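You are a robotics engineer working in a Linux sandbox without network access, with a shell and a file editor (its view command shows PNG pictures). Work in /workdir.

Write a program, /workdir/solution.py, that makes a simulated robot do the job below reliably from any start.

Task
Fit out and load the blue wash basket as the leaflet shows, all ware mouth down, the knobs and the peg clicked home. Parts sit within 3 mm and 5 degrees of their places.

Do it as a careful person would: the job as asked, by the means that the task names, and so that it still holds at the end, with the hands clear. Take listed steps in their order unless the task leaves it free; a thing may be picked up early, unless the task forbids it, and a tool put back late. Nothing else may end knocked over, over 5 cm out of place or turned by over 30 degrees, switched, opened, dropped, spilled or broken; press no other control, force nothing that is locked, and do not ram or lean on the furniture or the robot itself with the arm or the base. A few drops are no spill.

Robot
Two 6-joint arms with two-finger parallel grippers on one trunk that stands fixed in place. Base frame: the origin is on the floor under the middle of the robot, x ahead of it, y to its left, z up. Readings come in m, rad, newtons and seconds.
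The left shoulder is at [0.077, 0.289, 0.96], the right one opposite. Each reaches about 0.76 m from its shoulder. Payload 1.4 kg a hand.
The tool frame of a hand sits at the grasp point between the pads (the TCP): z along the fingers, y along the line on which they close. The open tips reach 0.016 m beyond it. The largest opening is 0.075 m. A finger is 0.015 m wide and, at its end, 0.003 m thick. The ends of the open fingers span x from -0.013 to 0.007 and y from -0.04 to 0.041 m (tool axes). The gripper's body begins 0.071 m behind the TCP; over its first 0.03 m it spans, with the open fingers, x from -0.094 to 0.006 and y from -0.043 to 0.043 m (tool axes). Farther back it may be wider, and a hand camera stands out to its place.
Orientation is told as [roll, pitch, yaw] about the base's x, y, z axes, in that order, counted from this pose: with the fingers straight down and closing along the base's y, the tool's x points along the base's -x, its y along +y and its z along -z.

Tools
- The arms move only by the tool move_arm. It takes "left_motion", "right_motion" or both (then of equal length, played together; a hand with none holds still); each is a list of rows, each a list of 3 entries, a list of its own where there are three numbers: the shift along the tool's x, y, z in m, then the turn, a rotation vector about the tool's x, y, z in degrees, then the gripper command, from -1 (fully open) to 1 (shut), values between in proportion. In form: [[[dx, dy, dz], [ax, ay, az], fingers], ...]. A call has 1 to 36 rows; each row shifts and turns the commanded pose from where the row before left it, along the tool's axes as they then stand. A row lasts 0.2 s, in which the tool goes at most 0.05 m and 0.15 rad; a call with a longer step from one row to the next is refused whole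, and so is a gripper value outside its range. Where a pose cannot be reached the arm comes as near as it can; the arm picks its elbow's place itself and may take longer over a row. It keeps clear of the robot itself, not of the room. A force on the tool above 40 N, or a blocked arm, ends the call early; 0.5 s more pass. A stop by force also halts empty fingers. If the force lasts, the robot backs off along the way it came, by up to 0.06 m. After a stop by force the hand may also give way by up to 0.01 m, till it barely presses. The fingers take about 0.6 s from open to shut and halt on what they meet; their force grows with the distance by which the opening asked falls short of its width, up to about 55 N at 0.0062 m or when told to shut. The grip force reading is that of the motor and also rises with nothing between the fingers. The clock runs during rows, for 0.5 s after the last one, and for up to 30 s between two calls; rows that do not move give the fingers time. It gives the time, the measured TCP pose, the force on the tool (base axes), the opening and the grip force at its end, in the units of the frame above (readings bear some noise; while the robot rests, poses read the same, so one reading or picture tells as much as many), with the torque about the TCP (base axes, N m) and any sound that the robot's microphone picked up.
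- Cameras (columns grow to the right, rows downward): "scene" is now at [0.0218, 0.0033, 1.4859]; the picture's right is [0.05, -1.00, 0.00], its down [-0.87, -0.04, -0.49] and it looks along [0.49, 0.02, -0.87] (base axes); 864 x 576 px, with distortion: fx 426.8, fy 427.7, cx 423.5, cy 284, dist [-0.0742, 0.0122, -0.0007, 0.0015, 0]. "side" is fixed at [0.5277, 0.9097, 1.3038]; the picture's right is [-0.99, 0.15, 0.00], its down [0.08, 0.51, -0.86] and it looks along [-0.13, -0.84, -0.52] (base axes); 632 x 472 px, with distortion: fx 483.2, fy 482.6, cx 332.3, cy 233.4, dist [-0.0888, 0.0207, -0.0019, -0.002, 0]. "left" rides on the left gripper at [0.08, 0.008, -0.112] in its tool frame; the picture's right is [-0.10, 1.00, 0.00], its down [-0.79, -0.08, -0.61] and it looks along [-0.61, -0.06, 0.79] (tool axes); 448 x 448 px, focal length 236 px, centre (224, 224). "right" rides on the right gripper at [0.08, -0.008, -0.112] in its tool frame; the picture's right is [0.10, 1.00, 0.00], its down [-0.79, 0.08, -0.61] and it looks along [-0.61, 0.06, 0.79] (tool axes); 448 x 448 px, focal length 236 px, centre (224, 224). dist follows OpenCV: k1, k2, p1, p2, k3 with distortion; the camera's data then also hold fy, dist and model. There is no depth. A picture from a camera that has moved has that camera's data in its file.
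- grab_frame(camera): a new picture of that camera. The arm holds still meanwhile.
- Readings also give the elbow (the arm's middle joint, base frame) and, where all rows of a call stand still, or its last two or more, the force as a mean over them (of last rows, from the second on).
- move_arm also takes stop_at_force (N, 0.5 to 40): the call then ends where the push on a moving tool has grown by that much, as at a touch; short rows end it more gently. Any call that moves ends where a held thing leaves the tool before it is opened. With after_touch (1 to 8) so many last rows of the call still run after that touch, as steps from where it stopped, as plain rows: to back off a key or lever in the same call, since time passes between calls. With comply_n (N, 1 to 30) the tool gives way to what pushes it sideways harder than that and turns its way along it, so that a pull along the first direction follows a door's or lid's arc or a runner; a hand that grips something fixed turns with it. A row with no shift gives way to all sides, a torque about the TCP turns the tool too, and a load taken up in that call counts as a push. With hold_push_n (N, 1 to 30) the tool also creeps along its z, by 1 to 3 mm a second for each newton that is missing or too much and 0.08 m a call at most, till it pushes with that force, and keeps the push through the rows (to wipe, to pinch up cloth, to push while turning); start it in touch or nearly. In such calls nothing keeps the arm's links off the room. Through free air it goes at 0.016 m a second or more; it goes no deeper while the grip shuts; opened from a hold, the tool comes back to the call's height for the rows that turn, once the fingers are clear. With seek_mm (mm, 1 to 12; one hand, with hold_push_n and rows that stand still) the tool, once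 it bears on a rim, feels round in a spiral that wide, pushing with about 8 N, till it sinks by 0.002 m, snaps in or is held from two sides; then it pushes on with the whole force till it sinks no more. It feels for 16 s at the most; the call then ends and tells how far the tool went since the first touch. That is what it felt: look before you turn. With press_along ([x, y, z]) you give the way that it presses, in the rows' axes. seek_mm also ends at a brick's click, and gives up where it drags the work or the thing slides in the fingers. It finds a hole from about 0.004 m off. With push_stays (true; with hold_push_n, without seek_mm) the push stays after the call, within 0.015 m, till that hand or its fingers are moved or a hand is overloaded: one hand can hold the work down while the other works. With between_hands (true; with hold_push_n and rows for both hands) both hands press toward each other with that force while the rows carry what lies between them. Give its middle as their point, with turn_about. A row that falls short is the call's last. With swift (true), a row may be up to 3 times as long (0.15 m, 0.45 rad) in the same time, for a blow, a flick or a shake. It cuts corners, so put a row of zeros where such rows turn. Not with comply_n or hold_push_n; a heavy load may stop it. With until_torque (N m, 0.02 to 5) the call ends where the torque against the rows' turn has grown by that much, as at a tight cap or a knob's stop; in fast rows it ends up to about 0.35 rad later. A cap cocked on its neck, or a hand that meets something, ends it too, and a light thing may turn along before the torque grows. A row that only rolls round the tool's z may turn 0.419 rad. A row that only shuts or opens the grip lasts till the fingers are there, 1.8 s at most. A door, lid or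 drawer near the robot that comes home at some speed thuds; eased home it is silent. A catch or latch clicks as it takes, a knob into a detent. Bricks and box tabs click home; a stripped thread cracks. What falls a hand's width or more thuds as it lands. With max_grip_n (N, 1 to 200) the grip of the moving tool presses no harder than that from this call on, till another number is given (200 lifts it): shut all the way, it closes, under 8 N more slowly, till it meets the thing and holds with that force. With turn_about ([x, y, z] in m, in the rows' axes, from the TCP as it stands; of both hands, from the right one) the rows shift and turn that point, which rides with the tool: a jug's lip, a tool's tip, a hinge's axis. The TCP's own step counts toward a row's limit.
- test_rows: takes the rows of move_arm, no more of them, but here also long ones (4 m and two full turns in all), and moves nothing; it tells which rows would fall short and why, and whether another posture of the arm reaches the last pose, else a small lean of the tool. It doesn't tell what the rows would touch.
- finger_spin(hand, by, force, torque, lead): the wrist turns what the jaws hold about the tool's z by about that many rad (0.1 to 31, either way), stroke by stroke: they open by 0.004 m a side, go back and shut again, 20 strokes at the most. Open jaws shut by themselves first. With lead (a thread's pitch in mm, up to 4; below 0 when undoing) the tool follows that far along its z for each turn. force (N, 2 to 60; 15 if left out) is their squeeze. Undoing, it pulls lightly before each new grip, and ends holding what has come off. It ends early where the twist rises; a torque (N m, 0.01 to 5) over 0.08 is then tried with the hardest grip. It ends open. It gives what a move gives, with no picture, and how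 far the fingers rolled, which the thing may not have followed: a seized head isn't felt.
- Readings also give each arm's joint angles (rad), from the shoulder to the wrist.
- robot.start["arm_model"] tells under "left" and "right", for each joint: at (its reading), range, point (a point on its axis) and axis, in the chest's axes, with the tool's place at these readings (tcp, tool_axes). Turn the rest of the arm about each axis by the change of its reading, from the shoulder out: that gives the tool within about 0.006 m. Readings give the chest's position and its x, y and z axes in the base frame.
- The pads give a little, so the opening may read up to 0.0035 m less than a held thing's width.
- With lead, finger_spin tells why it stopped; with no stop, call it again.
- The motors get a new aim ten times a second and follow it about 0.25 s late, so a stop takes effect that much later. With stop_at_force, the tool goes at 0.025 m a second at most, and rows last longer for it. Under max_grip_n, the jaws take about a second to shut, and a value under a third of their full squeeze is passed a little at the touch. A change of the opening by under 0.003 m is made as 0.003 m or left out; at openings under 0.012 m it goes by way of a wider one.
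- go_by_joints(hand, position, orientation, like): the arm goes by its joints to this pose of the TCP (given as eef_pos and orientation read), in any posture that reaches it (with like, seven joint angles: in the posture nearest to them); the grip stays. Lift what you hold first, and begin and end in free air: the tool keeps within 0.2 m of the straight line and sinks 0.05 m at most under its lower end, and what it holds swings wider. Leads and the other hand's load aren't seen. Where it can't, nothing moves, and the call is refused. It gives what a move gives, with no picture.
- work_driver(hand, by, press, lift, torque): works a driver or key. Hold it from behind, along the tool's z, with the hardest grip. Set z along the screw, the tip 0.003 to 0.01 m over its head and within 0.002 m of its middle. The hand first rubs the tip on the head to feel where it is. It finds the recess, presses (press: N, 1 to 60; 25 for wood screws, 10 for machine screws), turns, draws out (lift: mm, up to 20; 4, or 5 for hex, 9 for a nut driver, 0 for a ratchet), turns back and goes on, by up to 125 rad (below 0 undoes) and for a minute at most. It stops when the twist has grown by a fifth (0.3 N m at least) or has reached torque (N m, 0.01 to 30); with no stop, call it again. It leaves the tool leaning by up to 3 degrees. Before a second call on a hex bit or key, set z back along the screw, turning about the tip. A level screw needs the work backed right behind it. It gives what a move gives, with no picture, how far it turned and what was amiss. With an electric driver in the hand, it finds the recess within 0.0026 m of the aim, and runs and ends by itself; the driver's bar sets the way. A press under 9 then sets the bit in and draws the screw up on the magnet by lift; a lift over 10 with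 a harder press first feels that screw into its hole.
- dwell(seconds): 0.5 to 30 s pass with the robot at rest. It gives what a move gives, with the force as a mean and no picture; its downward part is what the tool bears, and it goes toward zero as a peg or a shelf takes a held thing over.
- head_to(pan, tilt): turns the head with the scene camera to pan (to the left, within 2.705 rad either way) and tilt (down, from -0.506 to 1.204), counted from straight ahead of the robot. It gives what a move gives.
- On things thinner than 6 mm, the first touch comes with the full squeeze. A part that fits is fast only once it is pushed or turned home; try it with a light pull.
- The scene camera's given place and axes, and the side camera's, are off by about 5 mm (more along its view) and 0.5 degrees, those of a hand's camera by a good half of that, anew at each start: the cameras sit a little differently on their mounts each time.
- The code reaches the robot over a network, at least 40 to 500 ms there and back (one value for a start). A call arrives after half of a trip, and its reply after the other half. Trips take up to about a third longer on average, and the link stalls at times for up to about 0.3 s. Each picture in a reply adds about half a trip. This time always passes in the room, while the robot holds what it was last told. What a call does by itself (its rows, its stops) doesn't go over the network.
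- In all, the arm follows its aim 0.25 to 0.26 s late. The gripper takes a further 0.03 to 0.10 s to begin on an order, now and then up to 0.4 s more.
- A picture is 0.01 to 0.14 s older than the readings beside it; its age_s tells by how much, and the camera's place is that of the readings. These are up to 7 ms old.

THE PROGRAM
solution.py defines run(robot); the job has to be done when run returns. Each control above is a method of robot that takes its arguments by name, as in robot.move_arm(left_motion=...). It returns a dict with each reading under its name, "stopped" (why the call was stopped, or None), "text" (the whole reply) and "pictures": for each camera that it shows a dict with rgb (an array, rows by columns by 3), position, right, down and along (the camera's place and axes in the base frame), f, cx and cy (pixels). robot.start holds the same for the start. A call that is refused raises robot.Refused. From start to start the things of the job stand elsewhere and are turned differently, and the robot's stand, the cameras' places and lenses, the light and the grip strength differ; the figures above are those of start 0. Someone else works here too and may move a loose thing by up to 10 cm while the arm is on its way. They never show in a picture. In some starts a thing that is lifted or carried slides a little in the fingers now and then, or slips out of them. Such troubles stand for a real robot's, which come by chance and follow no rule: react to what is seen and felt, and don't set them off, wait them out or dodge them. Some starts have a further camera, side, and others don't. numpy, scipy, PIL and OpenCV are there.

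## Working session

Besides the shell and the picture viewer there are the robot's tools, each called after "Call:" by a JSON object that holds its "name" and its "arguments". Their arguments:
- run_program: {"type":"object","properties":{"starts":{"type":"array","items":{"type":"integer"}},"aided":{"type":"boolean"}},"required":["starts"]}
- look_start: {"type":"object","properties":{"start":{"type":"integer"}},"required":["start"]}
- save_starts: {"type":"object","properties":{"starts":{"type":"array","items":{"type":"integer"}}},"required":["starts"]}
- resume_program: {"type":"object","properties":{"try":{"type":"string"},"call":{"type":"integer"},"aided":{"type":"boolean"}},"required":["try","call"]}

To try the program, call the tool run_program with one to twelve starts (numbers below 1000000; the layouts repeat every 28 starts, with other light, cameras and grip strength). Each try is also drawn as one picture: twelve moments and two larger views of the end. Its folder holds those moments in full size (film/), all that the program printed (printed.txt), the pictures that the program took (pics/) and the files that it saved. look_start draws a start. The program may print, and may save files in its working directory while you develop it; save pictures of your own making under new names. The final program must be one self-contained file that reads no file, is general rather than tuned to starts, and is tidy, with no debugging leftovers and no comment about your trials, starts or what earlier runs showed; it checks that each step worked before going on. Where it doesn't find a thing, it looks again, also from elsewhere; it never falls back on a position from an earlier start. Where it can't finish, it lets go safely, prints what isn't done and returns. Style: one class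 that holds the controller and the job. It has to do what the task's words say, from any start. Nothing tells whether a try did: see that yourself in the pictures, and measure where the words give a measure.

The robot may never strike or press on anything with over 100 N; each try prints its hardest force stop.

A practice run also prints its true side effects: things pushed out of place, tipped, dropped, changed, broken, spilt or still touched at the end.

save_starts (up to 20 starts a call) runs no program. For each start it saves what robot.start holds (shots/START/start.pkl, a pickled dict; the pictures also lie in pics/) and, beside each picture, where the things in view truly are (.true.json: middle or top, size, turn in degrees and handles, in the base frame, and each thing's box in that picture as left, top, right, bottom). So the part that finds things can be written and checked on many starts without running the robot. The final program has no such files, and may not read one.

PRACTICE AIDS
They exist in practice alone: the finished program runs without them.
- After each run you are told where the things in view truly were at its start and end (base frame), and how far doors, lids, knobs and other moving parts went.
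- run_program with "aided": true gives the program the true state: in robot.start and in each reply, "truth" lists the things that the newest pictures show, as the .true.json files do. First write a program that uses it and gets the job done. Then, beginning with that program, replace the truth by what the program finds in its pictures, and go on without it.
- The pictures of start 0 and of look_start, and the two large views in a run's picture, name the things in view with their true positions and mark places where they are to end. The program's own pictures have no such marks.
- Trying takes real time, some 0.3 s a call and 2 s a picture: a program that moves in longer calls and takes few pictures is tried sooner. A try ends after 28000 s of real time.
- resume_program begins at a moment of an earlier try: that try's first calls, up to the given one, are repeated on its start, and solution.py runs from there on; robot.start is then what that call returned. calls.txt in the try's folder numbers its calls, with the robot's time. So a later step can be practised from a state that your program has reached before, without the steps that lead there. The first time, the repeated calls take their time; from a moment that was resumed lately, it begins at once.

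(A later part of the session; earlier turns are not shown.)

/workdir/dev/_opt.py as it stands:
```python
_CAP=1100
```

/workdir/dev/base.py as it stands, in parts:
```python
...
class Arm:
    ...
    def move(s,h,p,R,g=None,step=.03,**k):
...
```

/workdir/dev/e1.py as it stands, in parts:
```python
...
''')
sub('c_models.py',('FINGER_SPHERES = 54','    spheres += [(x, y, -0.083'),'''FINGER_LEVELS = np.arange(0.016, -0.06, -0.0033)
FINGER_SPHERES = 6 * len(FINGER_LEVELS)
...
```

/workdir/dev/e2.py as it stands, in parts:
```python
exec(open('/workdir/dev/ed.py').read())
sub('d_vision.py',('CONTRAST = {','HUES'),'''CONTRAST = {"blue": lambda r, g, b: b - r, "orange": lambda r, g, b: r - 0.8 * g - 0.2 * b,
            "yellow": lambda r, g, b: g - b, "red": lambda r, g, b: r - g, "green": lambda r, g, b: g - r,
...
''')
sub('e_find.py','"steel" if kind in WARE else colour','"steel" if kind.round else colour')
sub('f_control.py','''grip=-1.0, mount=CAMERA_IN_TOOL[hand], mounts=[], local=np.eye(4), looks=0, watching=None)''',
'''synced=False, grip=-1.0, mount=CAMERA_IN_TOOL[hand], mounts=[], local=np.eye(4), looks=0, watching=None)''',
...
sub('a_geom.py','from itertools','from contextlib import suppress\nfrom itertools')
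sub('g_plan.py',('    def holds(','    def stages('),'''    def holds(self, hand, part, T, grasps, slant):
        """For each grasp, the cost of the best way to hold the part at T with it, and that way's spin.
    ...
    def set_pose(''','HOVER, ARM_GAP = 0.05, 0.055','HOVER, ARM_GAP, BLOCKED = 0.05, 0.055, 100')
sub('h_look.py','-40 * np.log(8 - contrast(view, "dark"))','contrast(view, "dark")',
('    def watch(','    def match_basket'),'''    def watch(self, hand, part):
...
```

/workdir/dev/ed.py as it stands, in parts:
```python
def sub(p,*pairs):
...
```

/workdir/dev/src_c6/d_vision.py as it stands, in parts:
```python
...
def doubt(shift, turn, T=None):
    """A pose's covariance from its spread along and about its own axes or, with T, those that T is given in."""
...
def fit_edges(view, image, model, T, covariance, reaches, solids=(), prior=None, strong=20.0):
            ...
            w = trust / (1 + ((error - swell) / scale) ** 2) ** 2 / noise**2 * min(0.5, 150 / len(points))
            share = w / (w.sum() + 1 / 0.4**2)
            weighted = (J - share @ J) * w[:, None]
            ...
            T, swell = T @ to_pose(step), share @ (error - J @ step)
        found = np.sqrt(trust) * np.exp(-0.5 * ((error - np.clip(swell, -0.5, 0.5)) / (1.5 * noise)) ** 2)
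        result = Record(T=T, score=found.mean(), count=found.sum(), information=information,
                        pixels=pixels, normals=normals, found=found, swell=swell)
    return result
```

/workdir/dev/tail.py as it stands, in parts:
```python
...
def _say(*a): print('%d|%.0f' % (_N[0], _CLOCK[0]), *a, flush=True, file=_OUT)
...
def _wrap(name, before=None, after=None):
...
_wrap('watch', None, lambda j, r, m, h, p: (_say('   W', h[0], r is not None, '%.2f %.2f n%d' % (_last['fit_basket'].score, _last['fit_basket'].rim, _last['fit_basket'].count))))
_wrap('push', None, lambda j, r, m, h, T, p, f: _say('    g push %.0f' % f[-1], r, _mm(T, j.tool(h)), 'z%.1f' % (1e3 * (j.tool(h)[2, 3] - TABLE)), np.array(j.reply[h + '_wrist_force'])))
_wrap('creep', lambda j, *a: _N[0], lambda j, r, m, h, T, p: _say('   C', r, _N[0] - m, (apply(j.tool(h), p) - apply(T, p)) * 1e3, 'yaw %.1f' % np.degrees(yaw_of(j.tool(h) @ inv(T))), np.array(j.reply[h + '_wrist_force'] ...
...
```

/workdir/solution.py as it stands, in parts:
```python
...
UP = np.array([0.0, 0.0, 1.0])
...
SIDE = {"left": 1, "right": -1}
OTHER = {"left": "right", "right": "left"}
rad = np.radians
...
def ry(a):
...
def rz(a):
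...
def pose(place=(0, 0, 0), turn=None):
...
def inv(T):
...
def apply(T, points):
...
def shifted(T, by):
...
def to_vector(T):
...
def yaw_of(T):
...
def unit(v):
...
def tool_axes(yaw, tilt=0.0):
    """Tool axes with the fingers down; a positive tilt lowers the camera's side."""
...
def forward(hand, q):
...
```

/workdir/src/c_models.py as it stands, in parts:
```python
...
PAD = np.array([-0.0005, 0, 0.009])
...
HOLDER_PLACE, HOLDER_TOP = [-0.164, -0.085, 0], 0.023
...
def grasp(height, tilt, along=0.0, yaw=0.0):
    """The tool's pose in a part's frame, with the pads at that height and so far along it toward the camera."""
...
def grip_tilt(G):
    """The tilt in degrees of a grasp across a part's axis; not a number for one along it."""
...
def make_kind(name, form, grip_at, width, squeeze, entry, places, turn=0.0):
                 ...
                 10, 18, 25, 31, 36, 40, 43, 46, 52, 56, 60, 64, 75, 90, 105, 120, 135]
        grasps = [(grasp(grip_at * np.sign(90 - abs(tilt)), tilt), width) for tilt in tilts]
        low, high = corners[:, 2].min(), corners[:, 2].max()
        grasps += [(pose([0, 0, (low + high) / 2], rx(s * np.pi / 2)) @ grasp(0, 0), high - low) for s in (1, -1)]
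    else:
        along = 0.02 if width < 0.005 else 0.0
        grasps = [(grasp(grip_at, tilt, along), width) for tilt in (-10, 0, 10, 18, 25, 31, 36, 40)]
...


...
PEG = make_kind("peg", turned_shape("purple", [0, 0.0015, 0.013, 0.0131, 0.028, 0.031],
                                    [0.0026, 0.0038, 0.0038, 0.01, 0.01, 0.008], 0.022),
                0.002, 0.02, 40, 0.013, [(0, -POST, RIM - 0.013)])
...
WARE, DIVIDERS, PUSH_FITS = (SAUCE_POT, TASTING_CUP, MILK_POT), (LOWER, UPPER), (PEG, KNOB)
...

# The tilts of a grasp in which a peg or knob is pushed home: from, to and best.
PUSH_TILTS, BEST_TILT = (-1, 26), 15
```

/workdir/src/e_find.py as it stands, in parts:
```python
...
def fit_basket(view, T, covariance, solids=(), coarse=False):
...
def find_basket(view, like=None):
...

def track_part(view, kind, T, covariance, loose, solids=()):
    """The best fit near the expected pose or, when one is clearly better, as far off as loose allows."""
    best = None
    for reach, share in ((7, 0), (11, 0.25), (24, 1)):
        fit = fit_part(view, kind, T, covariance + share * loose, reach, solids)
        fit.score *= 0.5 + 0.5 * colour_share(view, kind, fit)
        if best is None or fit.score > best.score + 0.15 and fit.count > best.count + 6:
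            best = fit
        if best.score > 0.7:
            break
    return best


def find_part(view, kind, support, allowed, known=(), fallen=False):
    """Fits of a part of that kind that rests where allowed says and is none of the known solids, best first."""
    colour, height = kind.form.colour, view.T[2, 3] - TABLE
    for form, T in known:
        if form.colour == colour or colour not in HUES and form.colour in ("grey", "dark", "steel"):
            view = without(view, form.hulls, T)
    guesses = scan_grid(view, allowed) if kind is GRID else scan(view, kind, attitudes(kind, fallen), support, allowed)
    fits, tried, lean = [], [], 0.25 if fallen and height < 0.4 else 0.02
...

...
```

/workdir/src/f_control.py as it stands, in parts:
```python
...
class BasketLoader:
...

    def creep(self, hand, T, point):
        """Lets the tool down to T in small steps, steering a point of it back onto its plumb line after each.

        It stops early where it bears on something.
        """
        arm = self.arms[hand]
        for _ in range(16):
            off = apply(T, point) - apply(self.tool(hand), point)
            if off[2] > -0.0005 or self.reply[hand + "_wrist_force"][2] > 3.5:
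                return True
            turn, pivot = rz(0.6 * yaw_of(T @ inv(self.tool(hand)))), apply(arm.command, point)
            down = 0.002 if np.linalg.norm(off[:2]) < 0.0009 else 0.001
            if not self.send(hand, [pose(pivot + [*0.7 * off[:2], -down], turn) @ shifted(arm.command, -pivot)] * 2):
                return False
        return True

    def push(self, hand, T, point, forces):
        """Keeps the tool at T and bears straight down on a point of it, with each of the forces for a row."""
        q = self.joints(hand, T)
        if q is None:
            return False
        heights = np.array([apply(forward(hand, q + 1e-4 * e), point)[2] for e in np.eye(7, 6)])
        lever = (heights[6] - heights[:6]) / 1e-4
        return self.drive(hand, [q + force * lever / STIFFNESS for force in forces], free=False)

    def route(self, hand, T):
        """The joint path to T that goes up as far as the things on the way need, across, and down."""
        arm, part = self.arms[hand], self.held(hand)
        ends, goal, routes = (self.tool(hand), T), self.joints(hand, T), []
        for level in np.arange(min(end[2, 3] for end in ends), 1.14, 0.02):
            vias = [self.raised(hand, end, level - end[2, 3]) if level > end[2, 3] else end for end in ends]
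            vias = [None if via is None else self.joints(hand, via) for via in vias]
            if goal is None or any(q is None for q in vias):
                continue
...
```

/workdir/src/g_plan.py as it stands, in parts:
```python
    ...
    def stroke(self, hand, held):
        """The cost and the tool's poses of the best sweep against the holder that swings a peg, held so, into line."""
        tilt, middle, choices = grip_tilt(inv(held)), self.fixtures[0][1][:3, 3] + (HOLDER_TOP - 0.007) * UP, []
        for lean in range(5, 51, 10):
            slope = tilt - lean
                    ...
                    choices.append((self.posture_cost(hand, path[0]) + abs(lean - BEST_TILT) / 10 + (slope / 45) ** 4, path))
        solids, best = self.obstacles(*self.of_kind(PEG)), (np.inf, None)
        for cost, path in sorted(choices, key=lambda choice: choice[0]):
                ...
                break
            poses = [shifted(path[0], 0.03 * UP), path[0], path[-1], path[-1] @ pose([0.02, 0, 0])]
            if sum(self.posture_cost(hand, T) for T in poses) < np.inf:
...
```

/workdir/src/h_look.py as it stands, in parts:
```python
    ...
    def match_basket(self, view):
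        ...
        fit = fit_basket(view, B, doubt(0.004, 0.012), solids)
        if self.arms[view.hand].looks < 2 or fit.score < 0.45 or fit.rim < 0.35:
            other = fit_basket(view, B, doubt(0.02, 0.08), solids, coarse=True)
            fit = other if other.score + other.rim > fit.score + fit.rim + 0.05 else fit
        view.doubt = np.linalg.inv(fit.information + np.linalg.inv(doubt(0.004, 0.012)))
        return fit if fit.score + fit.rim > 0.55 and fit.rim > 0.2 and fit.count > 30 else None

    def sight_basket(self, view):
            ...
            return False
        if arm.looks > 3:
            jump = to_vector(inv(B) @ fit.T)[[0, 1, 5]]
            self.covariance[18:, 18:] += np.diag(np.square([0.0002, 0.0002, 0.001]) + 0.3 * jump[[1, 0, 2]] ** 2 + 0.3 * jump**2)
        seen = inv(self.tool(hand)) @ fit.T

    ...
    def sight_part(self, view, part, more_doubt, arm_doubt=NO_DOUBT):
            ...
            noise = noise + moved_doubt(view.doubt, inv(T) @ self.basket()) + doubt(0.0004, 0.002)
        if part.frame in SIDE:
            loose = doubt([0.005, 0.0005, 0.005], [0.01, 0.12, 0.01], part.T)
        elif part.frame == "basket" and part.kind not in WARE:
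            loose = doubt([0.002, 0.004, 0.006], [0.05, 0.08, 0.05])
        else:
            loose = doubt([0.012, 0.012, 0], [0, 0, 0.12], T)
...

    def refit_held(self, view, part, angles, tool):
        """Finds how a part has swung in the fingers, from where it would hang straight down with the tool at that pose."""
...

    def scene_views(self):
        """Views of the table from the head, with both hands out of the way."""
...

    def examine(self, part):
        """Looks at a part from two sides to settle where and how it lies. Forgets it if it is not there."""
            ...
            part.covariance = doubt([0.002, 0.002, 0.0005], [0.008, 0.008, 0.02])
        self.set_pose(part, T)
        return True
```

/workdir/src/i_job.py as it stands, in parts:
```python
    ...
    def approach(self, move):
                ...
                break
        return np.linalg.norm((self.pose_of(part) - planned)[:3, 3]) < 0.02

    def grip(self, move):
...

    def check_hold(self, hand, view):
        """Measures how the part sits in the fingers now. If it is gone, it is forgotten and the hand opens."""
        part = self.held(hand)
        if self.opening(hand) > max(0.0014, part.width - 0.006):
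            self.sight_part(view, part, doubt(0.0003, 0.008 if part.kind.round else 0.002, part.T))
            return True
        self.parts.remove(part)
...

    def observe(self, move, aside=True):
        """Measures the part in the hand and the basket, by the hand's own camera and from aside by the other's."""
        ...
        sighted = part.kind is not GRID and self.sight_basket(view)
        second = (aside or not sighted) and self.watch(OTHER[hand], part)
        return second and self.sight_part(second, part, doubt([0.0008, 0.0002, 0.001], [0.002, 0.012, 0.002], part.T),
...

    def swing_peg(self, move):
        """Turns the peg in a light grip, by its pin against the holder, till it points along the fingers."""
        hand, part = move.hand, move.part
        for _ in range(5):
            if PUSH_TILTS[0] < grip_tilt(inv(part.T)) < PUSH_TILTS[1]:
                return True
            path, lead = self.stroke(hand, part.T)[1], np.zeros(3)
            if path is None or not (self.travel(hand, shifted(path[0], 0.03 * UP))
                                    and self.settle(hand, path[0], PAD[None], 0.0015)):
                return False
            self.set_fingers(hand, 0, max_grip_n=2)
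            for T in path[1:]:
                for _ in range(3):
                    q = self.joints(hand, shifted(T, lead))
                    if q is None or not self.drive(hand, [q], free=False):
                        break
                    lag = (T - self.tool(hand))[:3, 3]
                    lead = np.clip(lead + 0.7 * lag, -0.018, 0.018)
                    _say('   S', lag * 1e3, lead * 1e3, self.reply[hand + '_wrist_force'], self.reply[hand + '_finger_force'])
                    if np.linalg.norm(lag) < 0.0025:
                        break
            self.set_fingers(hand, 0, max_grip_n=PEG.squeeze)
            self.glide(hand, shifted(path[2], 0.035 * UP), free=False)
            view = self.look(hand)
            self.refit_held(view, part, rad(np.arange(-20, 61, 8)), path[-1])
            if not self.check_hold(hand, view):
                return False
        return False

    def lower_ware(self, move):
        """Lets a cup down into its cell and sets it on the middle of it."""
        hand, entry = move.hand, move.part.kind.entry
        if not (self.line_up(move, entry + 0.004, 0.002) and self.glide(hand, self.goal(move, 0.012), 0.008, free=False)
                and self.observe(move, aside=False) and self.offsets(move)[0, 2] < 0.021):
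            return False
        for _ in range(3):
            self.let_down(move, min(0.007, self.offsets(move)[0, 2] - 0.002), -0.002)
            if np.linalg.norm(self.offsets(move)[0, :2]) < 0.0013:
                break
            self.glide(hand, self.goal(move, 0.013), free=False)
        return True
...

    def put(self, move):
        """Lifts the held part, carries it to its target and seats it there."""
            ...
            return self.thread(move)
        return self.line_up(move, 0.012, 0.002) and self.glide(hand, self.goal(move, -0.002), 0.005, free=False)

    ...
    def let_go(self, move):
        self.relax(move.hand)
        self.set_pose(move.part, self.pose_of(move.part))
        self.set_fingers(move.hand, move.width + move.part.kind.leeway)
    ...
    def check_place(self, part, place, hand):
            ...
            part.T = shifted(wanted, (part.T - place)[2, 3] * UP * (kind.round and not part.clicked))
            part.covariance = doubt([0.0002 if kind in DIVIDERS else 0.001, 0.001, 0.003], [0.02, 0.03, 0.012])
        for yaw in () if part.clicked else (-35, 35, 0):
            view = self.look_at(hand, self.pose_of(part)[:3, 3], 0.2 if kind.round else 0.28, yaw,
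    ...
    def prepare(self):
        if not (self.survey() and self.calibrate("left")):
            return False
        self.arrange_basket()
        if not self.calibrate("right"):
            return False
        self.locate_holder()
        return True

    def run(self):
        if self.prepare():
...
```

```bash
cd /workdir; cat > /tmp/e3.py <<'E'
exec(open('/workdir/dev/ed.py').read())
sub('d_vision.py', 'share = w / (w.sum() + 1 / 0.4**2)', 'share = w / (w.sum() + 1 / 0.8**2)', 'np.clip(swell, -0.5, 0.5)', 'np.clip(swell, -0.8, 0.8)',
    'pixels=pixels, normals=normals, found=found, swell=swell)', 'points=points, pixels=pixels, normals=normals, found=found, swell=swell)')
import os
F='e_find.py' if 'def track_part' in open('/workdir/src/e_find.py').read() else 'd_vision.py'
sub(F, ('def track_part', 'def find_part'), '''def track_part(view, kind, T, covariance, loose, solids=()):
    """The best fit near the expected pose or, when one is clearly better, as far off as loose allows.

    A divider's long edges fit wherever it lies along them, so its ends count apart.
    """
    best, slides = None, (0.015, -0.015, 0.03, -0.03) if kind in DIVIDERS and loose[0, 0] > 0.005**2 else ()
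    for reach, share, slide in [(7, 0, 0), (11, 0.25, 0), (24, 1, 0)] + [(16, 1, slide) for slide in slides]:
        fit = fit_part(view, kind, T @ pose([slide, 0, 0]), covariance + share * loose, reach, solids)
        fit.score *= 0.5 + 0.5 * colour_share(view, kind, fit)
        if slides and fit.count:
            ends = np.abs(fit.points[:, 0]) > 0.094
            fit.score *= 0.5 + 0.5 * (fit.found[ends].sum() + 0.5) / (ends.sum() + 1)
        if best is None or fit.score > best.score + 0.12 and fit.count > best.count:
            best = fit
        if best.score > 0.7 or not loose.any():
            break
    return best


''')
sub('c_models.py', '''        grasps = [(grasp(grip_at * np.sign(90 - abs(tilt)), tilt), width) for tilt in tilts]
''', '''        grasps = [(grasp(grip_at * np.sign(90 - abs(tilt)), tilt), width) for tilt in tilts]
        if name == "peg":
            grasps = [(G if abs(tilt) < 30 else grasp(0, tilt) @ pose([0, 0, -0.003]), width)
                      for tilt, (G, _) in zip(tilts, grasps)]
''')
sub('f_control.py', ('    def creep(self', '    def route('), '''    def creep(self, hand, T, point):
        """Lets the tool down to T in small steps, steering a point of it back onto its plumb line after each.

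        It stops early where the tool no longer follows, because it rests on something.
        """
        arm, behind = self.arms[hand], 0
        for _ in range(16):
            tool = self.tool(hand)
            off = apply(T, point) - apply(tool, point)
            if off[2] > -0.0005 or behind > 0.0024:
                break
            turn, pivot = rz(0.6 * yaw_of(T @ inv(tool))), apply(arm.command, point)
            down = 0.002 if np.linalg.norm(off[:2]) < 0.0009 else 0.0012
            if not self.send(hand, [pose(pivot + [*0.7 * off[:2], -down], turn) @ shifted(arm.command, -pivot)] * 2):
                return False
            behind = max(0, behind + down + (self.tool(hand) - tool)[2, 3])
        return True

    def push(self, hand, poses, point, forces):
        """Leads the tool through the poses, a row each, while a point of it bears on something with those forces."""
        path = []
        for T, force in zip(poses, forces):
            q = self.joints(hand, T)
            if q is None:
                return False
            places = np.array([apply(forward(hand, q + 1e-4 * e), point) for e in np.eye(7, 6)])
            path.append(q + (places[:6] - places[6]) @ force / 1e-4 / STIFFNESS)
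        return self.drive(hand, path, free=False)

    def press(self, hand, T, point, forces):
        return self.push(hand, [T] * len(forces), point, np.outer(forces, -UP))

''')
sub('g_plan.py', ('        for lean in range(5, 51, 10):', '        solids, best = self.obstacles(*self.of_kind(PEG))'), '''        for lean in range(10, 51, 8):
            first, last = tilt - lean, max(BEST_TILT - lean, -22)
            if last + 5 < first <= 56:
                arc = [stroke_point(slope) for slope in rad(np.linspace(first, last, 9))]
                sweep = np.array([pose(head, tool_axes(np.pi, rad(lean))) @ pose(-held[:3, 3])
                                  for head in [arc[0] + [-0.008, 0, 0], arc[0] + [-0.003, 0, 0]] + arc])
                cost = abs(lean - BEST_TILT) / 25 + (max(0, first) / 36) ** 3
                for path in (pose(top, rz(heading)) @ sweep for heading in rad(np.arange(0, 360, 15))):
                    choices.append((cost + self.posture_cost(hand, path[0]), path))
''', 'tilt, middle, choices = grip_tilt(inv(held)), self.fixtures[0][1][:3, 3] + (HOLDER_TOP - 0.007) * UP, []',
     'tilt, top, choices = grip_tilt(inv(held)), self.fixtures[0][1][:3, 3] + HOLDER_TOP * UP, []',
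     'path[-1] @ pose([0.02, 0, 0])]', 'path[-1] @ pose([0.012, 0, 0])]')
sub('c_models.py', '# The tilts of a grasp in which', '''def stroke_point(slope):
    """Where the peg's head is, from the holder's top, when its pin slopes so much toward the holder and touches it."""
    height = min(PEG.below * np.cos(max(slope, 0)) - 0.008, 0.014)
    return np.array([-0.0137 - (PEG.below * np.sin(slope) if slope > 0 else height * np.tan(slope)), 0, height])


# The tilts of a grasp in which''')
sub('h_look.py', '''        if self.arms[view.hand].looks < 2 or fit.score < 0.45 or fit.rim < 0.35:
            other = fit_basket(view, B, doubt(0.02, 0.08), solids, coarse=True)
            fit = other if other.score + other.rim > fit.score + fit.rim + 0.05 else fit
''', '''        if self.arms[view.hand].looks < 2 or fit.rim < 0.45 or fit.stray > 0.004:
            other = fit_basket(view, B, doubt(0.02, 0.08), solids, coarse=True)
            fit = other if other.score + other.rim - 9 * other.stray > fit.score + fit.rim - 9 * fit.stray + 0.05 else fit
''', 'fit.rim > 0.2 and fit.count > 30 else None', 'fit.rim > 0.25 and fit.count > 30 and fit.stray < 0.012 else None',
 '''        if part.frame in SIDE:
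            loose = doubt([0.005, 0.0005, 0.005], [0.01, 0.12, 0.01], part.T)
        elif part.frame == "basket" and part.kind not in WARE:
            loose = doubt([0.002, 0.004, 0.006], [0.05, 0.08, 0.05])
''', '''        if part.frame == view.hand and part.kind in DIVIDERS:
            loose = NO_DOUBT
        elif part.frame in SIDE:
            loose = doubt([0.006, 0.0005, 0.006], [0.01, 0.12, 0.01], part.T)
        elif part.frame == "basket" and part.kind not in WARE:
            loose = doubt([0.001, 0.001, 0.006], [0.01, 0.08, 0.01])
''', ('    def refit_held', '    def scene_views'), '''    def refit_held(self, view, part, tilts):
        """Finds which of those tilts a part has swung to in the fingers."""
        tool, fits = self.tool(part.frame), []
        for tilt in tilts:
            held = pose(part.T[:3, 3], ry(rad(tilt - grip_tilt(inv(part.T)))) @ part.T[:3, :3])
            fits.append(fit_part(view, part.kind, tool @ held, doubt([0.002, 0.0005, 0.002], [0.02, 0.1, 0.02], held), 11,
                                 self.standing(part)))
        best = max(fits, key=lambda fit: fit.score * np.sqrt(fit.count))
        _say('   R', [(round(grip_tilt(inv(f.T) @ self.tool(part.frame))), float(round(f.score, 2)), int(f.count)) for f in fits])
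        part.T, part.covariance = inv(tool) @ best.T, best.covariance + doubt(0.0005, 0.02)
        _say('  swung', round(grip_tilt(inv(part.T))), part.T[:3, 3] * 1e3)

''', '''        self.set_pose(part, T)
        return True
''', '''        self.set_pose(part, T)
        for view, other in product(views, self.neighbours(part, 0.13)):
            self.sight_part(view, other, doubt([0.003, 0.003, 0], 0, other.T))
        return True

    def neighbours(self, part, within):
        return [other for other in self.parts if other.frame == "table" and other.examined and other is not part
                and np.linalg.norm((other.T - self.pose_of(part))[:3, 3]) < within]
''')
sub('i_job.py', ('    def swing_peg', '    def put(self'), '''    def swing_peg(self, move):
        """Turns the peg in a light grip, by its pin against the holder, till it points along the fingers."""
        hand, part, deeper = move.hand, move.part, 0
        for _ in range(6):
            tilt = grip_tilt(inv(part.T))
            if PUSH_TILTS[0] < tilt < PUSH_TILTS[1]:
                return True
            path = self.stroke(hand, part.T)[1]
            if path is None:
                return False
            path, way = [shifted(T, -deeper * UP) for T in path], unit((path[1] - path[0])[:3, 3])
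            if not (self.travel(hand, shifted(path[0], 0.03 * UP)) and self.settle(hand, path[0], PAD[None], 0.002)):
                return False
            self.set_fingers(hand, 0, max_grip_n=1)
            self.push(hand, path[1:], part.T[:3, 3], np.outer(np.minimum(0.5 * np.arange(len(path)), 1.3), way))
            for force in (2.0, 2.7, 3.4):
                _say('   S', (path[-1] - self.tool(hand))[:3, 3] * 1e3, way, self.reply[hand + '_wrist_force'], self.reply[hand + '_finger_force'])
                if (path[-1] - self.tool(hand))[:3, 3] @ way < 0.0015:
                    break
                self.push(hand, path[-1:], part.T[:3, 3], [force * way])
            self.glide(hand, shifted(path[-1], 0.03 * UP - 0.01 * way), 0.007, free=False)
            self.set_fingers(hand, 0, max_grip_n=PEG.squeeze)
            view = self.look(hand)
            self.refit_held(view, part, np.arange(tilt + 4, max(-10, tilt - 80), -8))
            if not self.check_hold(hand, view):
                return False
            if tilt - grip_tilt(inv(part.T)) < 5:
                self.locate_holder()
                deeper = 0.002
        return False

    def lower_ware(self, move):
        """Lets a cup down into its cell and sets it on the middle of it."""
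        hand, entry = move.hand, move.part.kind.entry
        if not (self.line_up(move, entry + 0.004, 0.0025) and self.glide(hand, self.goal(move, 0.014), 0.008, free=False)
                and self.check_hold(hand) and self.offsets(move)[0, 2] < 0.022):
            return False
        self.sight_basket(self.look(hand))
        for _ in range(3):
            self.let_down(move, 0.008, 0)
            off = self.offsets(move)[0]
            if np.linalg.norm(off[:2]) < 0.0013 and off[2] < 0.005:
                break
            self.glide(hand, self.goal(move, 0.015), free=False)
        else:
            self.let_down(move, 0.008, 0)
        return True

    def thread(self, move):
        """Feels the part into its guides, into its socket or onto its studs, and takes it home."""
        hand, kind = move.hand, move.part.kind
        for attempt, aside in enumerate(POKES):
            if not (self.line_up(move, kind.entry + 0.012, 0.002, aside) and (attempt % 3 or self.observe(move))
                    and self.let_down(move, kind.entry + 0.007, kind.entry - 0.005, aside)):
                return False
            if self.offsets(move)[:, 2].max() > kind.entry - 0.004:
                self.press(hand, self.tool(hand), apply(move.part.T, kind.feet).mean(0), [1, 2, 3, 3])
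            if not self.observe(move):
                return False
            off = self.offsets(move)
            if off[:, 2].max() < kind.entry - 0.0028 and np.abs(off[:, :2]).max() < 0.0035 and self.take_home(move):
                return True
            self.glide(hand, self.goal(move, kind.entry + 0.013, aside), free=False)
        return False

    def take_home(self, move):
        """Lets a threaded part down to its seat. A peg or knob is pushed till it clicks."""
        hand, part, force = move.hand, move.part, 0
        if part.kind not in PUSH_FITS:
            self.glide(hand, self.goal(move, -0.006), 0.006, free=False)
            self.relax(hand)
            return self.offsets(move)[:, 2].max() < 0.007
        seat = shifted(self.tool(hand), -self.offsets(move)[0, 2] * UP)
        for most in (22, 29, 36):
            if self.clicks > move.clicks or self.reply[hand + "_wrist_force"][2] > 32 or self.reply["stopped"]:
                break
            self.press(hand, seat, part.T[:3, 3], np.linspace(force, most, 7)[1:])
            force = most
        self.press(hand, self.tool(hand), part.T[:3, 3], [force / 2, 3])
        self.relax(hand)
        part.clicked = self.clicks > move.clicks
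        return part.clicked

''', '''    def check_hold(self, hand, view):
        """Measures how the part sits in the fingers now. If it is gone, it is forgotten and the hand opens."""
''', '''    def check_hold(self, hand, view=None):
        """Measures how the part sits in the fingers, given a view. If it is gone, it is forgotten and the hand opens."""
''', '''            self.sight_part(view, part, doubt(0.0003, 0.008 if part.kind.round else 0.002, part.T))
''', '''            if view:
                self.sight_part(view, part, doubt(0.0003, 0.008 if part.kind.round else 0.002, part.T))
''', 'def observe(self, move, aside=True):', 'def observe(self, move):', 'second = (aside or not sighted) and self.watch(OTHER[hand], part)', 'second = self.watch(OTHER[hand], part)',
 'return self.line_up(move, 0.012, 0.002) and self.glide(hand, self.goal(move, -0.002), 0.005, free=False)', 'return self.let_down(move, 0.007, -0.002)',
 '''        self.relax(move.hand)
        self.set_pose(move.part''', '''        self.set_pose(move.part''',
 '''            part.covariance = doubt([0.0002 if kind in DIVIDERS else 0.001, 0.001, 0.003], [0.02, 0.03, 0.012])
''', '''            part.covariance = doubt([0.0002 if kind in DIVIDERS else 0.001, 0.0006, 0.003], [0.008, 0.03, 0.005])
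''', '''        return np.linalg.norm((self.pose_of(part) - planned)[:3, 3]) < 0.02
''', '''        error = (self.pose_of(part) - planned)[:3, 3] * [1, 1, 0]
        if np.linalg.norm(error) < 0.015 and len(part.tried) == 1:
            for other in self.neighbours(part, 0.25):
                other.T = shifted(other.T, 0.7 * error)
        return np.linalg.norm(error) < 0.02
''', '''        if not (self.survey() and self.calibrate("left")):
            return False
''', '''        if not (self.survey() and self.calibrate("left")):
            return False
        self.align_with_head("left")
''', '''        self.locate_holder()
        return True

    def run''', '''        self.locate_holder()
        return True

    def run''')
sub('h_look.py', '    def examine(self', '''    def align_with_head(self, hand):
        """Shifts a freshly calibrated arm's frame onto the head's, in case the basket was moved meanwhile."""
        B = find_basket(next(self.scene_views()), self.basket())
        shift = np.zeros(2) if B is None else (B - self.basket())[:2, 3]
        if np.linalg.norm(shift) > 0.006:
            self.errors(hand)[1][:2] += shift
            self.state[18:20] += shift
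            self.calibrate(hand)

    def examine(self''', '''        if arm.looks > 3:
            jump = to_vector(inv(B) @ fit.T)[[0, 1, 5]]
''', '''        jump = to_vector(inv(B) @ fit.T)[[0, 1, 5]]
        if arm.looks > 3 or arm.looks and np.linalg.norm(jump[:2]) > 0.015:
''')
sub('../dev/tail.py', "_wrap('push', None, lambda j, r, m, h, T, p, f: _say('    g push %.0f' % f[-1]", "_wrap('press', None, lambda j, r, m, h, T, p, f: _say('   Push %.0f' % f[-1]")
E
python3 /tmp/e3.py; ./build.sh; python3 -c "
from solution import *
G=grasp(0,75); h=inv(G); print(grip_tilt(inv(pose(h[:3,3],ry(rad(30-75))@h[:3,:3]))))
print([ (stroke_point(rad(s))*1e3).round(1) for s in (50,30,0,-22)])"; export OMP_NUM_THREADS=1; cat dev/p3.py | head -20
```

```text
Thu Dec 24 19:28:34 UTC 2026
30.00000000000001
[array([-30.6,   0. ,   6.1]), array([-24.7,   0. ,  11.1]), array([-13.7,   0. ,  14. ]), array([-8.,  0., 14.])]
from p1 import *
for s in map(int,sys.argv[1:]):
  for seed in (0,1):
    t=time.time(); j=world(s,np.random.default_rng(s+100*seed)); goal=pose(j.basket_spot([-np.pi/2],np.array([.25,0,TABLE])),rz(-np.pi/2)); j.state[18:]=[*goal[:2,3],yaw_of(goal)]
    k=PEG; p=j.of_kind(k)[0]; out=[s,(p.T[:2,3]-j.trays[0][1][:2,3]).round(3),round(np.degrees(np.arctan2(p.T[1,2],p.T[0,2])))]
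    for i in range(4):
            if not j.open_places(k): break
            m=j.plan([p],j.open_places(k)[0])
            if m is None: out.append('FAIL'); break
            tilt=np.nan_to_num(grip_tilt(m.grip),nan=999); T=j.pose_of(m.target)
            out.append('%s%d:%.0f%s'%(m.hand[0],round(tilt),m.cost,'' if m.target.place is not None else '>%s %d'%((T[:2,3]-j.trays[0][1][:2,3]).round(3),np.degrees(np.arctan2(T[1,2],T[0,2])))))
            j.set_pose(m.part,j.pose_of(m.target)); m.part.place=m.target.place; m.part.stagings+=m.target.place is None
    print(*out,'t%.0f'%(time.time()-t),flush=True)
```

```bash
cd /workdir && wc -l src/*.py && cat dev.sh build.sh && ls runs | tail -8
```

```text
   142 src/a_geom.py
    97 src/b_shape.py
   200 src/c_models.py
   200 src/d_vision.py
   202 src/e_find.py
   268 src/f_control.py
   176 src/g_plan.py
   301 src/h_look.py
   409 src/i_job.py
  1995 total
#!/bin/bash
# [CAP=n] [HOOK=file] dev.sh [only-list|all] [run-dir call]
cd /workdir; echo "_CAP=${CAP:-900}" > dev/_opt.py
[ -n "$1" ] && [ "$1" != all ] && echo "_ONLY='$1'.split(',')" >> dev/_opt.py
[ -n "$2" ] && python3 -c "
import base64,zlib,sys
print('_STATE=%r;_CALL=$3'%base64.b64encode(zlib.compress(open('runs/$2/st%04d.pkl'%$3,'rb').read())))" >> dev/_opt.py
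./build.sh dev/_opt.py $HOOK dev/tail.py
#!/bin/bash
cd /workdir; cat src/[a-z]_*.py "$@" > solution.py; python3 -m py_compile solution.py && date
019_start89
020_start105
021_start105
022_start105
023_solution.py
023_start105
023_start84
023_start93
```

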